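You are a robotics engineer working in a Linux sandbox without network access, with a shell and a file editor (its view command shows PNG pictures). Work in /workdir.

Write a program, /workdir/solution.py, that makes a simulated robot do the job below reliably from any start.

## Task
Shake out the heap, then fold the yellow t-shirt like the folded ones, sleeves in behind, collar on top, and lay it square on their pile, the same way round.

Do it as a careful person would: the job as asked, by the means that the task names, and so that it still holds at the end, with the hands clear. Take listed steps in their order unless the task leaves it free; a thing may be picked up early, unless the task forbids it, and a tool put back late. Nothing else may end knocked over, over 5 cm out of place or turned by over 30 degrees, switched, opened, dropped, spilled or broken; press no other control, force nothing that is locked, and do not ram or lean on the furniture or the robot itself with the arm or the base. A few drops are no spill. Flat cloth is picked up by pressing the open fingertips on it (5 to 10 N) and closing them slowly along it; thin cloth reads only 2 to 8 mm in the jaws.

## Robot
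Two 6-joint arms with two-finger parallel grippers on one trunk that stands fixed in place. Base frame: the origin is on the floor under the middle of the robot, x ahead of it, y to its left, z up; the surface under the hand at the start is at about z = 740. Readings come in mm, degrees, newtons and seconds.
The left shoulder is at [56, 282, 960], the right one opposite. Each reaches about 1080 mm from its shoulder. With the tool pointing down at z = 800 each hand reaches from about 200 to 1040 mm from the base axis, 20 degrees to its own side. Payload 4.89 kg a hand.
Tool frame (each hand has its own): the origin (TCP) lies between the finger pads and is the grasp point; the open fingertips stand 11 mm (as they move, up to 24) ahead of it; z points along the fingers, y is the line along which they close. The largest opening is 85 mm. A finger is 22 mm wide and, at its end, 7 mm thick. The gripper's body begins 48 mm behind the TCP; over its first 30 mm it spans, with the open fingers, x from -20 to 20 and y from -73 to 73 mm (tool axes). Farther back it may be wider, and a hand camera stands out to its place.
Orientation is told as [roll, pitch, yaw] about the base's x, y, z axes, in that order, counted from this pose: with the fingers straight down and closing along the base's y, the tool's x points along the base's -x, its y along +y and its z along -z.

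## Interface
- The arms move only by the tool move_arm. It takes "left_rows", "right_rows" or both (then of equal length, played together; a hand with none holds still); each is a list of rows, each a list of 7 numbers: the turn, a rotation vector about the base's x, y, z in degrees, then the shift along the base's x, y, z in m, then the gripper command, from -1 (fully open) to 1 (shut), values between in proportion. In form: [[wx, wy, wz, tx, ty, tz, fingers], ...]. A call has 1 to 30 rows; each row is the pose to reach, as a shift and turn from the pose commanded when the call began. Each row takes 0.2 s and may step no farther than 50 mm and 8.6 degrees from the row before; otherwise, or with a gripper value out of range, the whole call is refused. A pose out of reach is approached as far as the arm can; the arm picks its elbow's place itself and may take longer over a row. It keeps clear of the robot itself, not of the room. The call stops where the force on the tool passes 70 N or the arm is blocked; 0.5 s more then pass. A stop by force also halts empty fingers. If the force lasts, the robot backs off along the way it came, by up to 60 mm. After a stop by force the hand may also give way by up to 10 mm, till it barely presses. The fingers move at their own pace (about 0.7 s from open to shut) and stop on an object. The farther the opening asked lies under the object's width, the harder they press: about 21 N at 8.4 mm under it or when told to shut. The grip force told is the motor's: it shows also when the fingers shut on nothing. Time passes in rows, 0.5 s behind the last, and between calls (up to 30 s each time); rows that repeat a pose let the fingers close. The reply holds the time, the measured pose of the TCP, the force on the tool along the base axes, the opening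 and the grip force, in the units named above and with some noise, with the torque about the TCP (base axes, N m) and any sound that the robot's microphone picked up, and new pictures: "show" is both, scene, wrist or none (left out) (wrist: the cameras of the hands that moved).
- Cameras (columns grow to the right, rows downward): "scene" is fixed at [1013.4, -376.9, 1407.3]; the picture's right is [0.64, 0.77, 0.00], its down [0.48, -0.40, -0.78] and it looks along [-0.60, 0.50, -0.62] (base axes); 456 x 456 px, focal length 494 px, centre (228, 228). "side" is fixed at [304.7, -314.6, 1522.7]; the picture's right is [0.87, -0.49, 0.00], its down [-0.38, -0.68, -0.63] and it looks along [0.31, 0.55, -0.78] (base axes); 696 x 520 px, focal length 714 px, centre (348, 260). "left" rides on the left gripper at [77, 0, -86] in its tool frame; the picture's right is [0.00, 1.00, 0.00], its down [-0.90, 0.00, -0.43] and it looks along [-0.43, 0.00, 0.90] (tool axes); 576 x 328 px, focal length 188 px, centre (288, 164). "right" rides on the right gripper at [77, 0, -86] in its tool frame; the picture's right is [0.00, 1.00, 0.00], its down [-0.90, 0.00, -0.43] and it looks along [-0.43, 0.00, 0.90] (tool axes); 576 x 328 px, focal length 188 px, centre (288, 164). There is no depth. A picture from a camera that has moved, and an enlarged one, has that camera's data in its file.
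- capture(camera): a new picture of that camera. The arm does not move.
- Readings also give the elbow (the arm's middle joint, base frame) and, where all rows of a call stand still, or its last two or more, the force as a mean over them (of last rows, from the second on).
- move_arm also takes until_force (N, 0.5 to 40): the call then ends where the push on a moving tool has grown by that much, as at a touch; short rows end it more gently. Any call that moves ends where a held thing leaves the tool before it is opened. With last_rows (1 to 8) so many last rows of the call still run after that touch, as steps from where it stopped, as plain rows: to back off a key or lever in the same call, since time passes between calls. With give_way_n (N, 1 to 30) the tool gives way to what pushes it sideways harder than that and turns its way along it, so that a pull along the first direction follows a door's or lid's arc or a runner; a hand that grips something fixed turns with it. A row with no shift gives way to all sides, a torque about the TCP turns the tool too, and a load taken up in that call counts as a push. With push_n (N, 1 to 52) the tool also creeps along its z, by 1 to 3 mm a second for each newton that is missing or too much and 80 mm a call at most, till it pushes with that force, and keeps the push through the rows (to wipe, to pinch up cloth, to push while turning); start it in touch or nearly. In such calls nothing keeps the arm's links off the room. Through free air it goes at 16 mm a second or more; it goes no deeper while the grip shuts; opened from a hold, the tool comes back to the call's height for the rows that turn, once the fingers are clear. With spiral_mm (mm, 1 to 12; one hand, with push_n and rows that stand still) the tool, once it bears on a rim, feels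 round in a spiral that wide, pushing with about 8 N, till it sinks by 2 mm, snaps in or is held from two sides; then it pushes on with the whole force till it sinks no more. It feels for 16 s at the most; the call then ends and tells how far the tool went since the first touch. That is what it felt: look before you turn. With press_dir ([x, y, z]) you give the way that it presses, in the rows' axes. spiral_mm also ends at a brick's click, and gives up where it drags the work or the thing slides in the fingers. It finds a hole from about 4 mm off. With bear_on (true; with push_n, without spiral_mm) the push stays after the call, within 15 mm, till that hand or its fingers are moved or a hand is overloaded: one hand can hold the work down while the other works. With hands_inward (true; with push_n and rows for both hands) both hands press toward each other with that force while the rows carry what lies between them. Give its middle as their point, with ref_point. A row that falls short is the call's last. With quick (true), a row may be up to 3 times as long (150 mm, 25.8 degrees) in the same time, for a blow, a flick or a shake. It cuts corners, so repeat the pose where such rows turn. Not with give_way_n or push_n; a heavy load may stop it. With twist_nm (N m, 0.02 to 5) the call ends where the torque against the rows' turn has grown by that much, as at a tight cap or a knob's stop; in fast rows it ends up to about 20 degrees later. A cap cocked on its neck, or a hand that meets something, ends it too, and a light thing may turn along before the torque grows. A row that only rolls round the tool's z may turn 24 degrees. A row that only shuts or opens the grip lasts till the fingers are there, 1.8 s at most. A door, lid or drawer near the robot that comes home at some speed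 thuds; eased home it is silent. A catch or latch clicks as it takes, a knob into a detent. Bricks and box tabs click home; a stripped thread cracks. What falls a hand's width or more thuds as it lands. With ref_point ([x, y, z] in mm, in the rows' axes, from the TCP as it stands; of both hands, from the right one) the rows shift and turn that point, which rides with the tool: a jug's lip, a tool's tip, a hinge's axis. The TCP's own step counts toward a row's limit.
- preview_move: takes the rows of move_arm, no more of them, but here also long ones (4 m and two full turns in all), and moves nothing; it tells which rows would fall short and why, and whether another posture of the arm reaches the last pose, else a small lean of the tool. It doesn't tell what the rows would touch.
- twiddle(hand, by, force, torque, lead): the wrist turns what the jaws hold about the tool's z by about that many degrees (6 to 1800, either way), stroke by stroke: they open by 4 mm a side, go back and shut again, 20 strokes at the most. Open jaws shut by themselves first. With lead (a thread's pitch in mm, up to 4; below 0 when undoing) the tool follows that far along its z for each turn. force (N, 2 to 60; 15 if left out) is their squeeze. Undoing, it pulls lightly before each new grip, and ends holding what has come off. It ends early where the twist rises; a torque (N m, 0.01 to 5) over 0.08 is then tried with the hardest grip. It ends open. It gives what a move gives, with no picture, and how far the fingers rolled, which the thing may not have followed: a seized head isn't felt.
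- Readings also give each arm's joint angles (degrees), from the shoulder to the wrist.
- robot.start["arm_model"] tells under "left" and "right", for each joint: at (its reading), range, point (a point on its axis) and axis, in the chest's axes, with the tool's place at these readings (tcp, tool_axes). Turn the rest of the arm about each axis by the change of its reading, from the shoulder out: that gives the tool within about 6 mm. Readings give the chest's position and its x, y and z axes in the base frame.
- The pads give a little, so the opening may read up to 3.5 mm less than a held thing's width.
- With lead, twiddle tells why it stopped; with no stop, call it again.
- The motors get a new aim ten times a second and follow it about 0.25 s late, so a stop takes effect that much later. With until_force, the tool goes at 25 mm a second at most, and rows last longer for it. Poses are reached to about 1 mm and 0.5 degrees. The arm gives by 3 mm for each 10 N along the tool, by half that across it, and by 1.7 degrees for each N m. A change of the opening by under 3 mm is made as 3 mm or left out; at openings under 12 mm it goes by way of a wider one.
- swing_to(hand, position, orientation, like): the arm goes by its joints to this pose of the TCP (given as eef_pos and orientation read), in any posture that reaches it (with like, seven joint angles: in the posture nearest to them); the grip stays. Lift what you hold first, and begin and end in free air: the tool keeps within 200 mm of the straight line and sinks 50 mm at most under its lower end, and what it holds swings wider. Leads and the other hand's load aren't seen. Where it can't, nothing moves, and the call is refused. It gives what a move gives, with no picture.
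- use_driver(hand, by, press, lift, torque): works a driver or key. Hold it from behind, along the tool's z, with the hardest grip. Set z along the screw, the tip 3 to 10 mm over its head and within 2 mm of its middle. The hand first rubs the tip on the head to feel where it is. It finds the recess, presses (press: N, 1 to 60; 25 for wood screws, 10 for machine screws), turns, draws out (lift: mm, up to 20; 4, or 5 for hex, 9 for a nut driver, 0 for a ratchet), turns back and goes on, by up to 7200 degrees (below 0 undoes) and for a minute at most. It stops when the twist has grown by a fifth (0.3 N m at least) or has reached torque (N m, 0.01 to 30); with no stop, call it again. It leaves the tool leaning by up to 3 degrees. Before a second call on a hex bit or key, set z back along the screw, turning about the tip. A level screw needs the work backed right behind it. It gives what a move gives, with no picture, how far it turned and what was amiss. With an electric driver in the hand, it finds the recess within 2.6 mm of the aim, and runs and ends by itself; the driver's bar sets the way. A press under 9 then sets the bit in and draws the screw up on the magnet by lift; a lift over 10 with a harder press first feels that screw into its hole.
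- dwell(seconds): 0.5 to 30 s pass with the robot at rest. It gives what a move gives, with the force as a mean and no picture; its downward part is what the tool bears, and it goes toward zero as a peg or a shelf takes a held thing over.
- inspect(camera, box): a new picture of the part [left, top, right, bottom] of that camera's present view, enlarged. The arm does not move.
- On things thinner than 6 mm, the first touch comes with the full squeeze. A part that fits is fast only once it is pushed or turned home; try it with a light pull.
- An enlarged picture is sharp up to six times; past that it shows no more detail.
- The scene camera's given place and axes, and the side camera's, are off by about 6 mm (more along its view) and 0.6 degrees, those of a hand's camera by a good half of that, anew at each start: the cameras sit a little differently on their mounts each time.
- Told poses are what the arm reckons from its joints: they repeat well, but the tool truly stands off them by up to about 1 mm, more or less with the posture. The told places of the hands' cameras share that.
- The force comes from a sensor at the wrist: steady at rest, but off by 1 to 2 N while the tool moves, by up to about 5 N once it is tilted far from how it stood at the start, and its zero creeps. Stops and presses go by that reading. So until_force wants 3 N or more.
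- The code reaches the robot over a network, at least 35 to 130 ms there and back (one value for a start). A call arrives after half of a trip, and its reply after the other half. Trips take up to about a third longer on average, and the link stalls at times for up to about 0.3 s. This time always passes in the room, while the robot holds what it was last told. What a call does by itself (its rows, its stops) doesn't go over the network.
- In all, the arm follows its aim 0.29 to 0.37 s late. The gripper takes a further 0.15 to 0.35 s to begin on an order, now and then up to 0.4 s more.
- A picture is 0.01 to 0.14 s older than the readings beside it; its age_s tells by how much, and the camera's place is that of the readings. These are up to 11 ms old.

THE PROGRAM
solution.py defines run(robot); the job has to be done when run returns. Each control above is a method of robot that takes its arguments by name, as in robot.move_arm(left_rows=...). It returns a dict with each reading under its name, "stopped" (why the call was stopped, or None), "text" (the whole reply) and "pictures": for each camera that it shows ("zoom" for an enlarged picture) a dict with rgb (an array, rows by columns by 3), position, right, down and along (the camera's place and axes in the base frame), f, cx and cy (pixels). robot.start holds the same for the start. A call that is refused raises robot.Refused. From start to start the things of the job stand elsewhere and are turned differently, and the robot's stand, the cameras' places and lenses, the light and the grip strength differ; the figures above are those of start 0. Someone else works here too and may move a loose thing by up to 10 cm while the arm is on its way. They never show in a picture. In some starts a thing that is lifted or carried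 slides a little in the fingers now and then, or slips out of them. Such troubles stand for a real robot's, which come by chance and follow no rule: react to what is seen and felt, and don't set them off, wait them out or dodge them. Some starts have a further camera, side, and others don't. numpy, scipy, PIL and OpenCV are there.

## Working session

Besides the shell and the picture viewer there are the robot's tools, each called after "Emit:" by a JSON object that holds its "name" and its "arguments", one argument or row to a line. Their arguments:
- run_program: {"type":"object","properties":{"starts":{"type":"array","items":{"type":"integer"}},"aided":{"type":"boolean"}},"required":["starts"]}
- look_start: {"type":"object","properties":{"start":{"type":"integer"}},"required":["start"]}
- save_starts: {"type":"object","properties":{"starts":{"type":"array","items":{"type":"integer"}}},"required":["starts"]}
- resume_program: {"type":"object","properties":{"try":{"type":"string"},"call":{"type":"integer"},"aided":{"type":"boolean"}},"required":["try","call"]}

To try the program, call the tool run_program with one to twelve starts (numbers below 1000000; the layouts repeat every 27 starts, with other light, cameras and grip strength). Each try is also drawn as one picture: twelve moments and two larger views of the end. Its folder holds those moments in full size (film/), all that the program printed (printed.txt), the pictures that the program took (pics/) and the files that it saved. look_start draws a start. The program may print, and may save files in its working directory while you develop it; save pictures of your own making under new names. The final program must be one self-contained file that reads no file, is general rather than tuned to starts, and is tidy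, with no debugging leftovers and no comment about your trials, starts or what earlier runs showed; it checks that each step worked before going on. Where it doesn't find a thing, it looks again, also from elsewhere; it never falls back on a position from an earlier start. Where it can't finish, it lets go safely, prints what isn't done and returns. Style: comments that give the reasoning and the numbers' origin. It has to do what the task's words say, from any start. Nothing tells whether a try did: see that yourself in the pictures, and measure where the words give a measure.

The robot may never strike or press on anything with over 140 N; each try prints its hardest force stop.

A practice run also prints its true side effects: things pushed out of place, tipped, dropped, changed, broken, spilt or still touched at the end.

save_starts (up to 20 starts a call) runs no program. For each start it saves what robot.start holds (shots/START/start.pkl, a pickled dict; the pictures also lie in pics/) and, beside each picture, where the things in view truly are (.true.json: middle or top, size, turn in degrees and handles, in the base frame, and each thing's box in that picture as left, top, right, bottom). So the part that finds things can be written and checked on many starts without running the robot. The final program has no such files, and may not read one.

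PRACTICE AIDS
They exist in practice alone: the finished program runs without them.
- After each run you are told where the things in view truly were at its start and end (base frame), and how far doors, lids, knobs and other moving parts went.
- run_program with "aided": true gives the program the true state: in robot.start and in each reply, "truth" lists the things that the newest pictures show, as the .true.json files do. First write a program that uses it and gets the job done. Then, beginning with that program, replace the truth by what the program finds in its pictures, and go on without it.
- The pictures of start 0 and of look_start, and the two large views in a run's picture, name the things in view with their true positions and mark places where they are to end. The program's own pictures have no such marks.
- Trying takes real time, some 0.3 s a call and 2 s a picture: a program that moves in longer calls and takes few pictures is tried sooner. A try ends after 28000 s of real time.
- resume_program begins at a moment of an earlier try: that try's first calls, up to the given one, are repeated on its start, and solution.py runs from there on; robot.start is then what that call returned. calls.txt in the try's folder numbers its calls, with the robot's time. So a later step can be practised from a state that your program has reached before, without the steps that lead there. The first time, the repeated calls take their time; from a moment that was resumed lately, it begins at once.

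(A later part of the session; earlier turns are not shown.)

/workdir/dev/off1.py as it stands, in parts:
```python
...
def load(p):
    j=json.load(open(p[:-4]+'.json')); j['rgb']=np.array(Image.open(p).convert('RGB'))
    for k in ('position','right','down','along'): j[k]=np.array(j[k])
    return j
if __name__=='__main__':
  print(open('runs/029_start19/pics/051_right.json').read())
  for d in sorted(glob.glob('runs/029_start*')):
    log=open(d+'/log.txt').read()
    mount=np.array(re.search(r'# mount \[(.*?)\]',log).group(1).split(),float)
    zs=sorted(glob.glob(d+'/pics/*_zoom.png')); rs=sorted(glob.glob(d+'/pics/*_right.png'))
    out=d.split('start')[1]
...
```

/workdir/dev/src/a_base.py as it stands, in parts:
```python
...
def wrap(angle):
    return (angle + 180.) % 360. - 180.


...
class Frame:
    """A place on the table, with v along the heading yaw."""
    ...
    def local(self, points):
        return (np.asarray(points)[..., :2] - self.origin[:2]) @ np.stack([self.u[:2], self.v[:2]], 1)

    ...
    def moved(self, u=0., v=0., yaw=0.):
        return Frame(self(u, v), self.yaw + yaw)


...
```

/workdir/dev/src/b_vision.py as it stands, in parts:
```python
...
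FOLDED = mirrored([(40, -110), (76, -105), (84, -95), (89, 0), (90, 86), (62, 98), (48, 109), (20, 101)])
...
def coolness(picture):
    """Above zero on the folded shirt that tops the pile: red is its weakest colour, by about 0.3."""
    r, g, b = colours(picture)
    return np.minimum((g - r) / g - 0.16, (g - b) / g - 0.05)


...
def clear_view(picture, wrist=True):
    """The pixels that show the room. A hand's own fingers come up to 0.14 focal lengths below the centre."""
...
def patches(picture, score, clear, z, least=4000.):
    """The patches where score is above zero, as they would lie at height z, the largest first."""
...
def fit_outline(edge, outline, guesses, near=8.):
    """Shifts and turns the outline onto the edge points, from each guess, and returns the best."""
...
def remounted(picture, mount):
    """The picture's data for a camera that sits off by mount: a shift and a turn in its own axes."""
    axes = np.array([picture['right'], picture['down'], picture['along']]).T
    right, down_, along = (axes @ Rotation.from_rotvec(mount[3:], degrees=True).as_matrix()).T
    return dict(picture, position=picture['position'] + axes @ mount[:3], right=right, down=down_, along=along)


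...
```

View /workdir/dev/o.png

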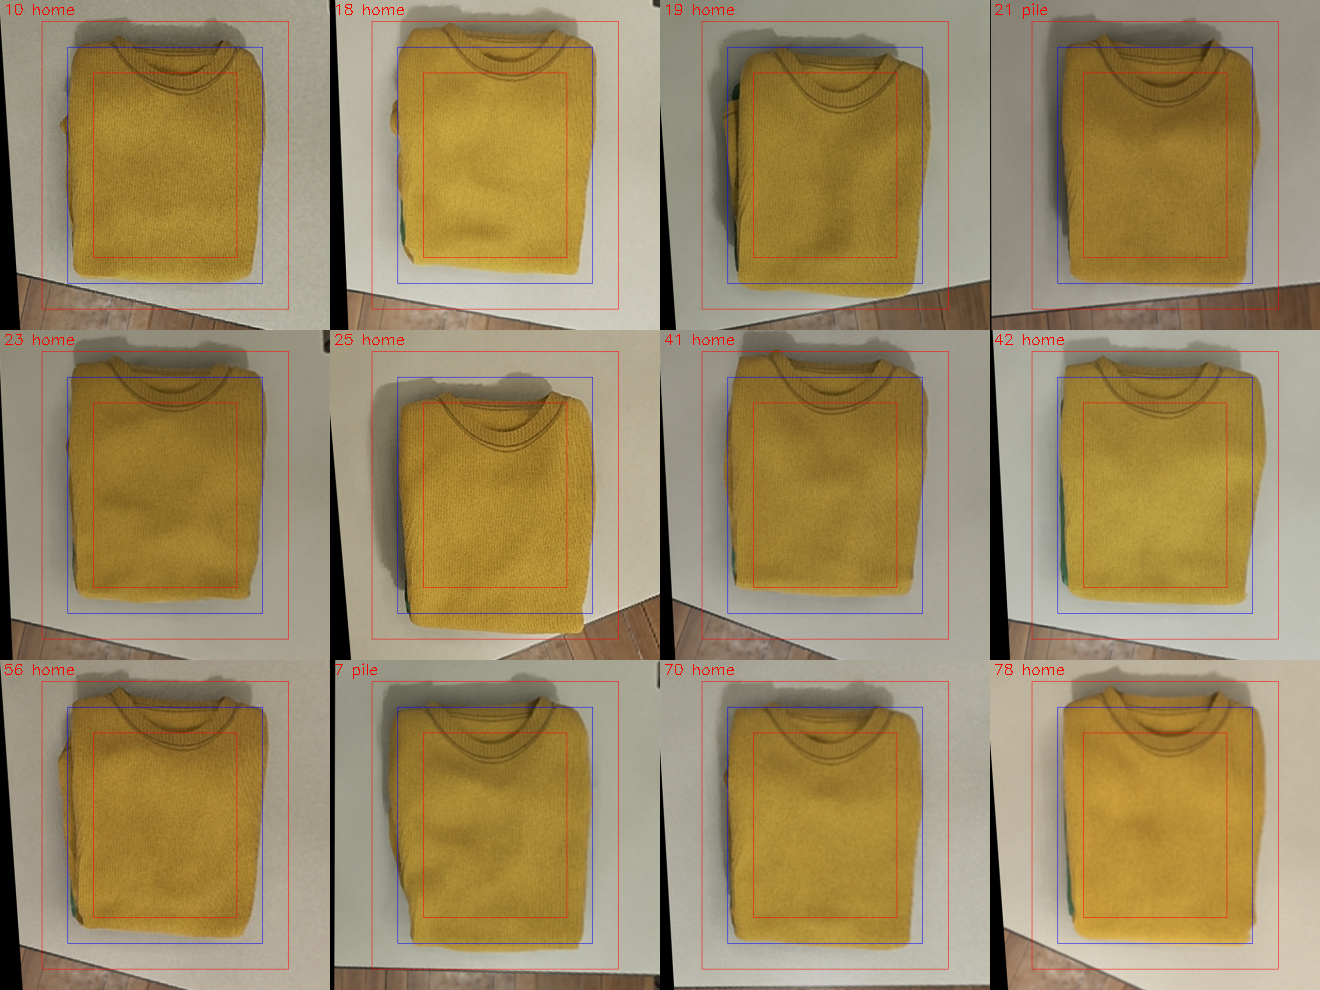

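```bash
cd /workdir; cat > dev/off2.py <<'E'
exec(open('/workdir/dev/off1.py').read().replace("__name__=='__main__'","False"))
ims=[]
for d in sorted(glob.glob('runs/029_start*')):
    log=open(d+'/log.txt').read()
    mount=np.array(re.search(r'# mount \[(.*?)\]',log).group(1).split(),float)
    zs=sorted(glob.glob(d+'/pics/*_zoom.png')); rs=sorted(glob.glob(d+'/pics/*_right.png'))
    x,y,yaw=map(float,re.findall(r'# pile \(frame=F\((.*?)\)',log)[-1].split(','))
    P=Frame((x,y),yaw)
    p=[r for r in rs if r<zs[3]][-2]; pic=remounted(load(p),mount)
    z=774
    pa=patches(pic,coolness(pic),clear_view(pic),z)
    out=d.split('start')[1]+f' n{len(pa)} a{pa[0].area:.0f} whole {pa[0].whole}'
    for g in (P,P.moved(60,0,5),P.moved(-50,50,-8),P.moved(0,-70,0)):
        f=fit_outline(pa[0].edge,FOLDED,[g])
        out+=f" | {P.local(f.frame.origin).round()} {wrap(f.frame.yaw-P.yaw):.1f} s{f.share:.2f} c{f.cover:.2f}"
    print(out)
    ims.append(cv2.resize(pic['rgb'][:,:,::-1],None,fx=.75,fy=.75))
cv2.imwrite('dev/o.png',np.vstack([np.hstack(ims[i:i+3]) for i in range(0,6,3)]))
E
python3 dev/off2.py
```

```text
10 n1 a30786 whole True | [ 0. -0.] -0.1 s0.77 c0.68 | [ 0. -0.] -0.1 s0.77 c0.68 | [ 0. -0.] -0.1 s0.77 c0.68 | [ 0. -0.] -0.1 s0.77 c0.68
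18 n1 a31307 whole True | [0. 0.] -0.3 s0.76 c0.67 | [0. 0.] -0.3 s0.76 c0.67 | [0. 0.] -0.3 s0.76 c0.67 | [0. 0.] -0.3 s0.76 c0.67
19 n1 a32004 whole True | [ 0. -0.] -0.3 s0.75 c0.66 | [ 0. -0.] -0.3 s0.75 c0.66 | [ 0. -0.] -0.3 s0.75 c0.66 | [ 0. -0.] -0.3 s0.75 c0.66
21 n1 a30874 whole True | [-0. -2.] 0.1 s0.76 c0.66 | [-0. -2.] 0.1 s0.76 c0.66 | [-0. -2.] 0.1 s0.76 c0.66 | [-0. -2.] 0.1 s0.76 c0.66
23 n1 a31682 whole True | [ 0. -0.] -0.3 s0.77 c0.69 | [ 0. -0.] -0.3 s0.77 c0.69 | [ 0. -0.] -0.3 s0.77 c0.69 | [ 0. -0.] -0.3 s0.77 c0.69
25 n1 a30614 whole True | [2. 1.] -0.0 s0.76 c0.65 | [2. 1.] -0.0 s0.76 c0.65 | [2. 1.] -0.0 s0.76 c0.65 | [2. 1.] -0.0 s0.76 c0.65
41 n1 a30202 whole True | [ 0. -0.] -0.5 s0.76 c0.66 | [ 0. -0.] -0.5 s0.76 c0.66 | [ 0. -0.] -0.5 s0.76 c0.66 | [ 0. -0.] -0.5 s0.76 c0.66
42 n1 a31484 whole True | [ 1. -1.] -0.4 s0.73 c0.64 | [ 1. -1.] -0.4 s0.73 c0.64 | [ 1. -1.] -0.4 s0.73 c0.64 | [ 1. -1.] -0.4 s0.73 c0.64
56 n1 a31342 whole True | [-1. -1.] -0.3 s0.75 c0.65 | [-1. -1.] -0.3 s0.75 c0.65 | [-1. -1.] -0.3 s0.75 c0.65 | [-1. -1.] -0.3 s0.75 c0.65
7 n1 a30734 whole True | [-1. -0.] -0.2 s0.76 c0.65 | [-1. -0.] -0.2 s0.76 c0.65 | [-1. -0.] -0.2 s0.76 c0.65 | [-1. -0.] -0.2 s0.76 c0.65
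70 n1 a30778 whole True | [-0. -2.] -0.3 s0.76 c0.66 | [-0. -2.] -0.3 s0.76 c0.66 | [-0. -2.] -0.3 s0.76 c0.66 | [-0. -2.] -0.3 s0.76 c0.66
78 n1 a31612 whole True | [-0. -1.] -0.3 s0.76 c0.67 | [-0. -1.] -0.3 s0.76 c0.67 | [-0. -1.] -0.3 s0.76 c0.67 | [-0. -1.] -0.3 s0.76 c0.67
```

```bash
cd /workdir; ls dev dev/src; cat dev/t11.py dev/src/t11.py 2>/dev/null; cat dev/lay.py; ls runs | grep ^034; grep "^#" runs/034_start*/log.txt | grep -v mount | cut -c1-160 | head -50
```

```text
dev:
a.png
b.png
b.sh
chk.py
chk2.py
col.py
col2.py
e1.py
e2.py
e3.py
e4.py
e5.py
e6.py
e7.py
km.py
last.py
lay.py
lib0.py
m.py
o.png
off1.py
off2.py
og.py
reach.py
rel.py
sheet.py
sheet0.png
sheet1.png
sheet2.png
sheet23.png
sheet3.png
sm.sh
src
src_bak1
sum.sh
tv.py
tv2.py
tv3.py
tv4.py
tv5.py
tv6.py
vis.py

dev/src:
a_base.py
b_vision.py
c_job.py
c_job_old.py
c_plans.py
d_job.py
t1.py
t10.py
t11.py
t2.py
t3.py
t4.py
t5.py
t6.py
t7.py
t8.py
t9.py
v.py
z_dbg.py
B=dict(p='side',h=230,k=0.95,rel=8,st=4,fl='v')
VARS=[dict(B,**v) for v in [{},dict(p='hem'),dict(h=280),dict(rel=20),dict(fl='d'),dict(st=10,rel=14),dict(p='hem',rel=20),dict(h=200,k=1.0,fl='d',st=8)]]
def main(robot):
    self=Job(robot); V=pick_variant(); arms=self.arms
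    S=self.see_flat(SHIRT,true_shirt(robot.start)).frame; T=740.
    side={'left':-1,'right':1}; h=V['h']
    if V['p']=='side': su,v0,ax=132.5,25,down(S.yaw); out={k:side[k]*S.u for k in HANDS}; st=V['st']
    else: su,v0,ax=140,30,down(S.yaw-90); out={k:-S.v for k in HANDS}; st=0
    P=lambda v,z,du=0:{k:Pose(S(side[k]*(su+du),v,T+z),ax,0.) for k in HANDS}
    line=lambda z:v0+V['k']*(np.hypot(z,60)-60)*h/(np.hypot(h,60)-60)
    up=[P(line(z),3+z) for z in np.linspace(0,h,9)]
    F={'v':[(0,-80),(0,-80),(0,0),(0,0)],'d':[(-50,-70),(-50,-70),(0,0),(0,0)]}[V['fl']]
    fl=[P(line(h)+dv,h+3+dz) for dv,dz in F*3+[(0,0)]*2]
    dn=[P(line(z)-10*(1-z/h),V['rel']+z*(1-V['rel']/h),st*(1-z/h)) for z in np.linspace(h,0,9)]
    W=lambda L:{k:[p[k] for p in L] for k in HANDS}
    self.pinch(up[0])
    self.carry(W(up[1:]))
    self.carry(W(fl),step=140,quick=True); watch(self,'shaken',S(0,225,T+100),S,700,('scene',))
    self.carry(W(dn),step=35)
    self.release({k:[dn[-1][k]._replace(gap=30.,tip=dn[-1][k].tip+by) for by in (0.,30*out[k]+10*UP,40*out[k]+60*UP)] for k in HANDS})
    fit=self.see_flat(SHIRT,S); log('moved',rel(S,fit.frame)); peek(self,'flat',S.moved(v=225),2,300)
import json,glob,sys,numpy as np
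exec(open('/workdir/dev/src/a_base.py').read())
L={}
for n in range(27):
    T={}
    for f in glob.glob(f'/workdir/shots/{n}/pics/*.true.json'):
        for t in json.load(open(f))['things']: T[t['name']]=t
    y=T['yellow t-shirt']; c=np.array(y['own_corners']); o=(c[0]+c[1])/2
    S=Frame(o,heading(np.array(y['neck'])-o)); g=T.get('folded green t-shirt')
    P=g and Frame(g['centre'],g['yaw']+90); L[n]=(S,P)
    if __name__=='__main__': print(n,o.round(),round(S.yaw),g and (g['centre'],round(P.yaw),g['foot_top_z'],g['size'],S.local(P.origin).round()),[k for k in T if 'yellow' not in k and 'green t' not in k])
034_start107
034_start134
034_start161
034_start188
034_start215
034_start26
034_start53
034_start80
runs/034_start107/log.txt:# V {'p': 'side', 'h': 230, 'k': 0.95, 'rel': 20, 'st': 4, 'fl': 'v'}
runs/034_start107/log.txt:# shirt (frame=F(425.9,-157.0,46.5) share=1.00 cover=1.00 error=1.40) True
runs/034_start107/log.txt:# depth 34.57
runs/034_start107/log.txt:# depth 34.60
runs/034_start107/log.txt:# unmoved 1.00
runs/034_start107/log.txt:# shirt (frame=F(416.0,-168.0,46.0) share=1.00 cover=0.81 error=2.59) False
runs/034_start107/log.txt:# shirt (frame=F(418.4,-166.3,46.2) share=1.00 cover=1.00 error=2.47) True
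runs/034_start134/log.txt:# V {'p': 'side', 'h': 230, 'k': 0.95, 'rel': 8, 'st': 4, 'fl': 'd'}
runs/034_start134/log.txt:# shirt (frame=F(427.3,-157.7,46.0) share=1.00 cover=1.00 error=1.63) True
runs/034_start134/log.txt:# depth 35.23
runs/034_start134/log.txt:# depth 35.22
runs/034_start134/log.txt:# unmoved 1.00
runs/034_start134/log.txt:# shirt (frame=F(420.3,-164.5,46.3) share=1.00 cover=0.99 error=2.33) True
runs/034_start161/log.txt:# V {'p': 'side', 'h': 230, 'k': 0.95, 'rel': 14, 'st': 10, 'fl': 'v'}
runs/034_start161/log.txt:# shirt (frame=F(426.8,-156.2,46.5) share=1.00 cover=1.00 error=1.53) True
runs/034_start161/log.txt:# depth 33.60
runs/034_start161/log.txt:# depth 33.75
runs/034_start161/log.txt:# unmoved 1.00
runs/034_start161/log.txt:# shirt (frame=F(418.1,-168.0,47.0) share=0.93 cover=0.93 error=4.02) False
runs/034_start161/log.txt:# shirt (frame=F(417.6,-167.2,46.9) share=0.92 cover=0.92 error=4.07) True
runs/034_start188/log.txt:# V {'p': 'hem', 'h': 230, 'k': 0.95, 'rel': 20, 'st': 4, 'fl': 'v'}
runs/034_start188/log.txt:# shirt (frame=F(432.7,-154.5,46.2) share=1.00 cover=1.00 error=1.67) True
runs/034_start188/log.txt:# depth 29.95
runs/034_start188/log.txt:# depth 30.18
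runs/034_start188/log.txt:# unmoved 1.00
runs/034_start188/log.txt:# shirt (frame=F(427.5,-159.9,46.1) share=0.99 cover=0.98 error=2.90) True
runs/034_start215/log.txt:# V {'p': 'side', 'h': 200, 'k': 1.0, 'rel': 8, 'st': 8, 'fl': 'd'}
runs/034_start215/log.txt:# shirt (frame=F(432.1,-159.5,46.7) share=1.00 cover=1.00 error=1.41) True
runs/034_start215/log.txt:# depth 34.44
runs/034_start215/log.txt:# depth 34.26
runs/034_start215/log.txt:# unmoved 1.00
runs/034_start215/log.txt:# shirt (frame=F(425.0,-166.2,46.9) share=1.00 cover=1.00 error=2.61) True
runs/034_start26/log.txt:# V {'p': 'side', 'h': 230, 'k': 0.95, 'rel': 8, 'st': 4, 'fl': 'v'}
runs/034_start26/log.txt:# shirt (frame=F(422.7,-155.6,46.6) share=1.00 cover=1.00 error=1.96) True
runs/034_start26/log.txt:# depth 32.61
runs/034_start26/log.txt:# depth 32.72
runs/034_start26/log.txt:# unmoved 1.00
runs/034_start26/log.txt:# shirt (frame=F(414.8,-161.5,46.3) share=0.97 cover=0.96 error=3.80) True
runs/034_start53/log.txt:# V {'p': 'hem', 'h': 230, 'k': 0.95, 'rel': 8, 'st': 4, 'fl': 'v'}
runs/034_start53/log.txt:# shirt (frame=F(432.8,-157.7,46.2) share=1.00 cover=1.00 error=1.73) True
runs/034_start53/log.txt:# depth 29.46
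runs/034_start53/log.txt:# depth 29.66
runs/034_start53/log.txt:# unmoved 1.00
runs/034_start53/log.txt:# shirt (frame=F(429.5,-163.5,46.4) share=0.97 cover=0.96 error=3.86) True
runs/034_start80/log.txt:# V {'p': 'side', 'h': 280, 'k': 0.95, 'rel': 8, 'st': 4, 'fl': 'v'}
runs/034_start80/log.txt:# shirt (frame=F(428.6,-155.1,46.6) share=0.99 cover=0.98 error=2.49) True
runs/034_start80/log.txt:# depth 32.06
runs/034_start80/log.txt:# depth 31.72
runs/034_start80/log.txt:# unmoved 1.00
runs/034_start80/log.txt:# shirt (frame=F(414.4,-156.4,45.4) share=0.75 cover=0.74 error=4.85) True
```

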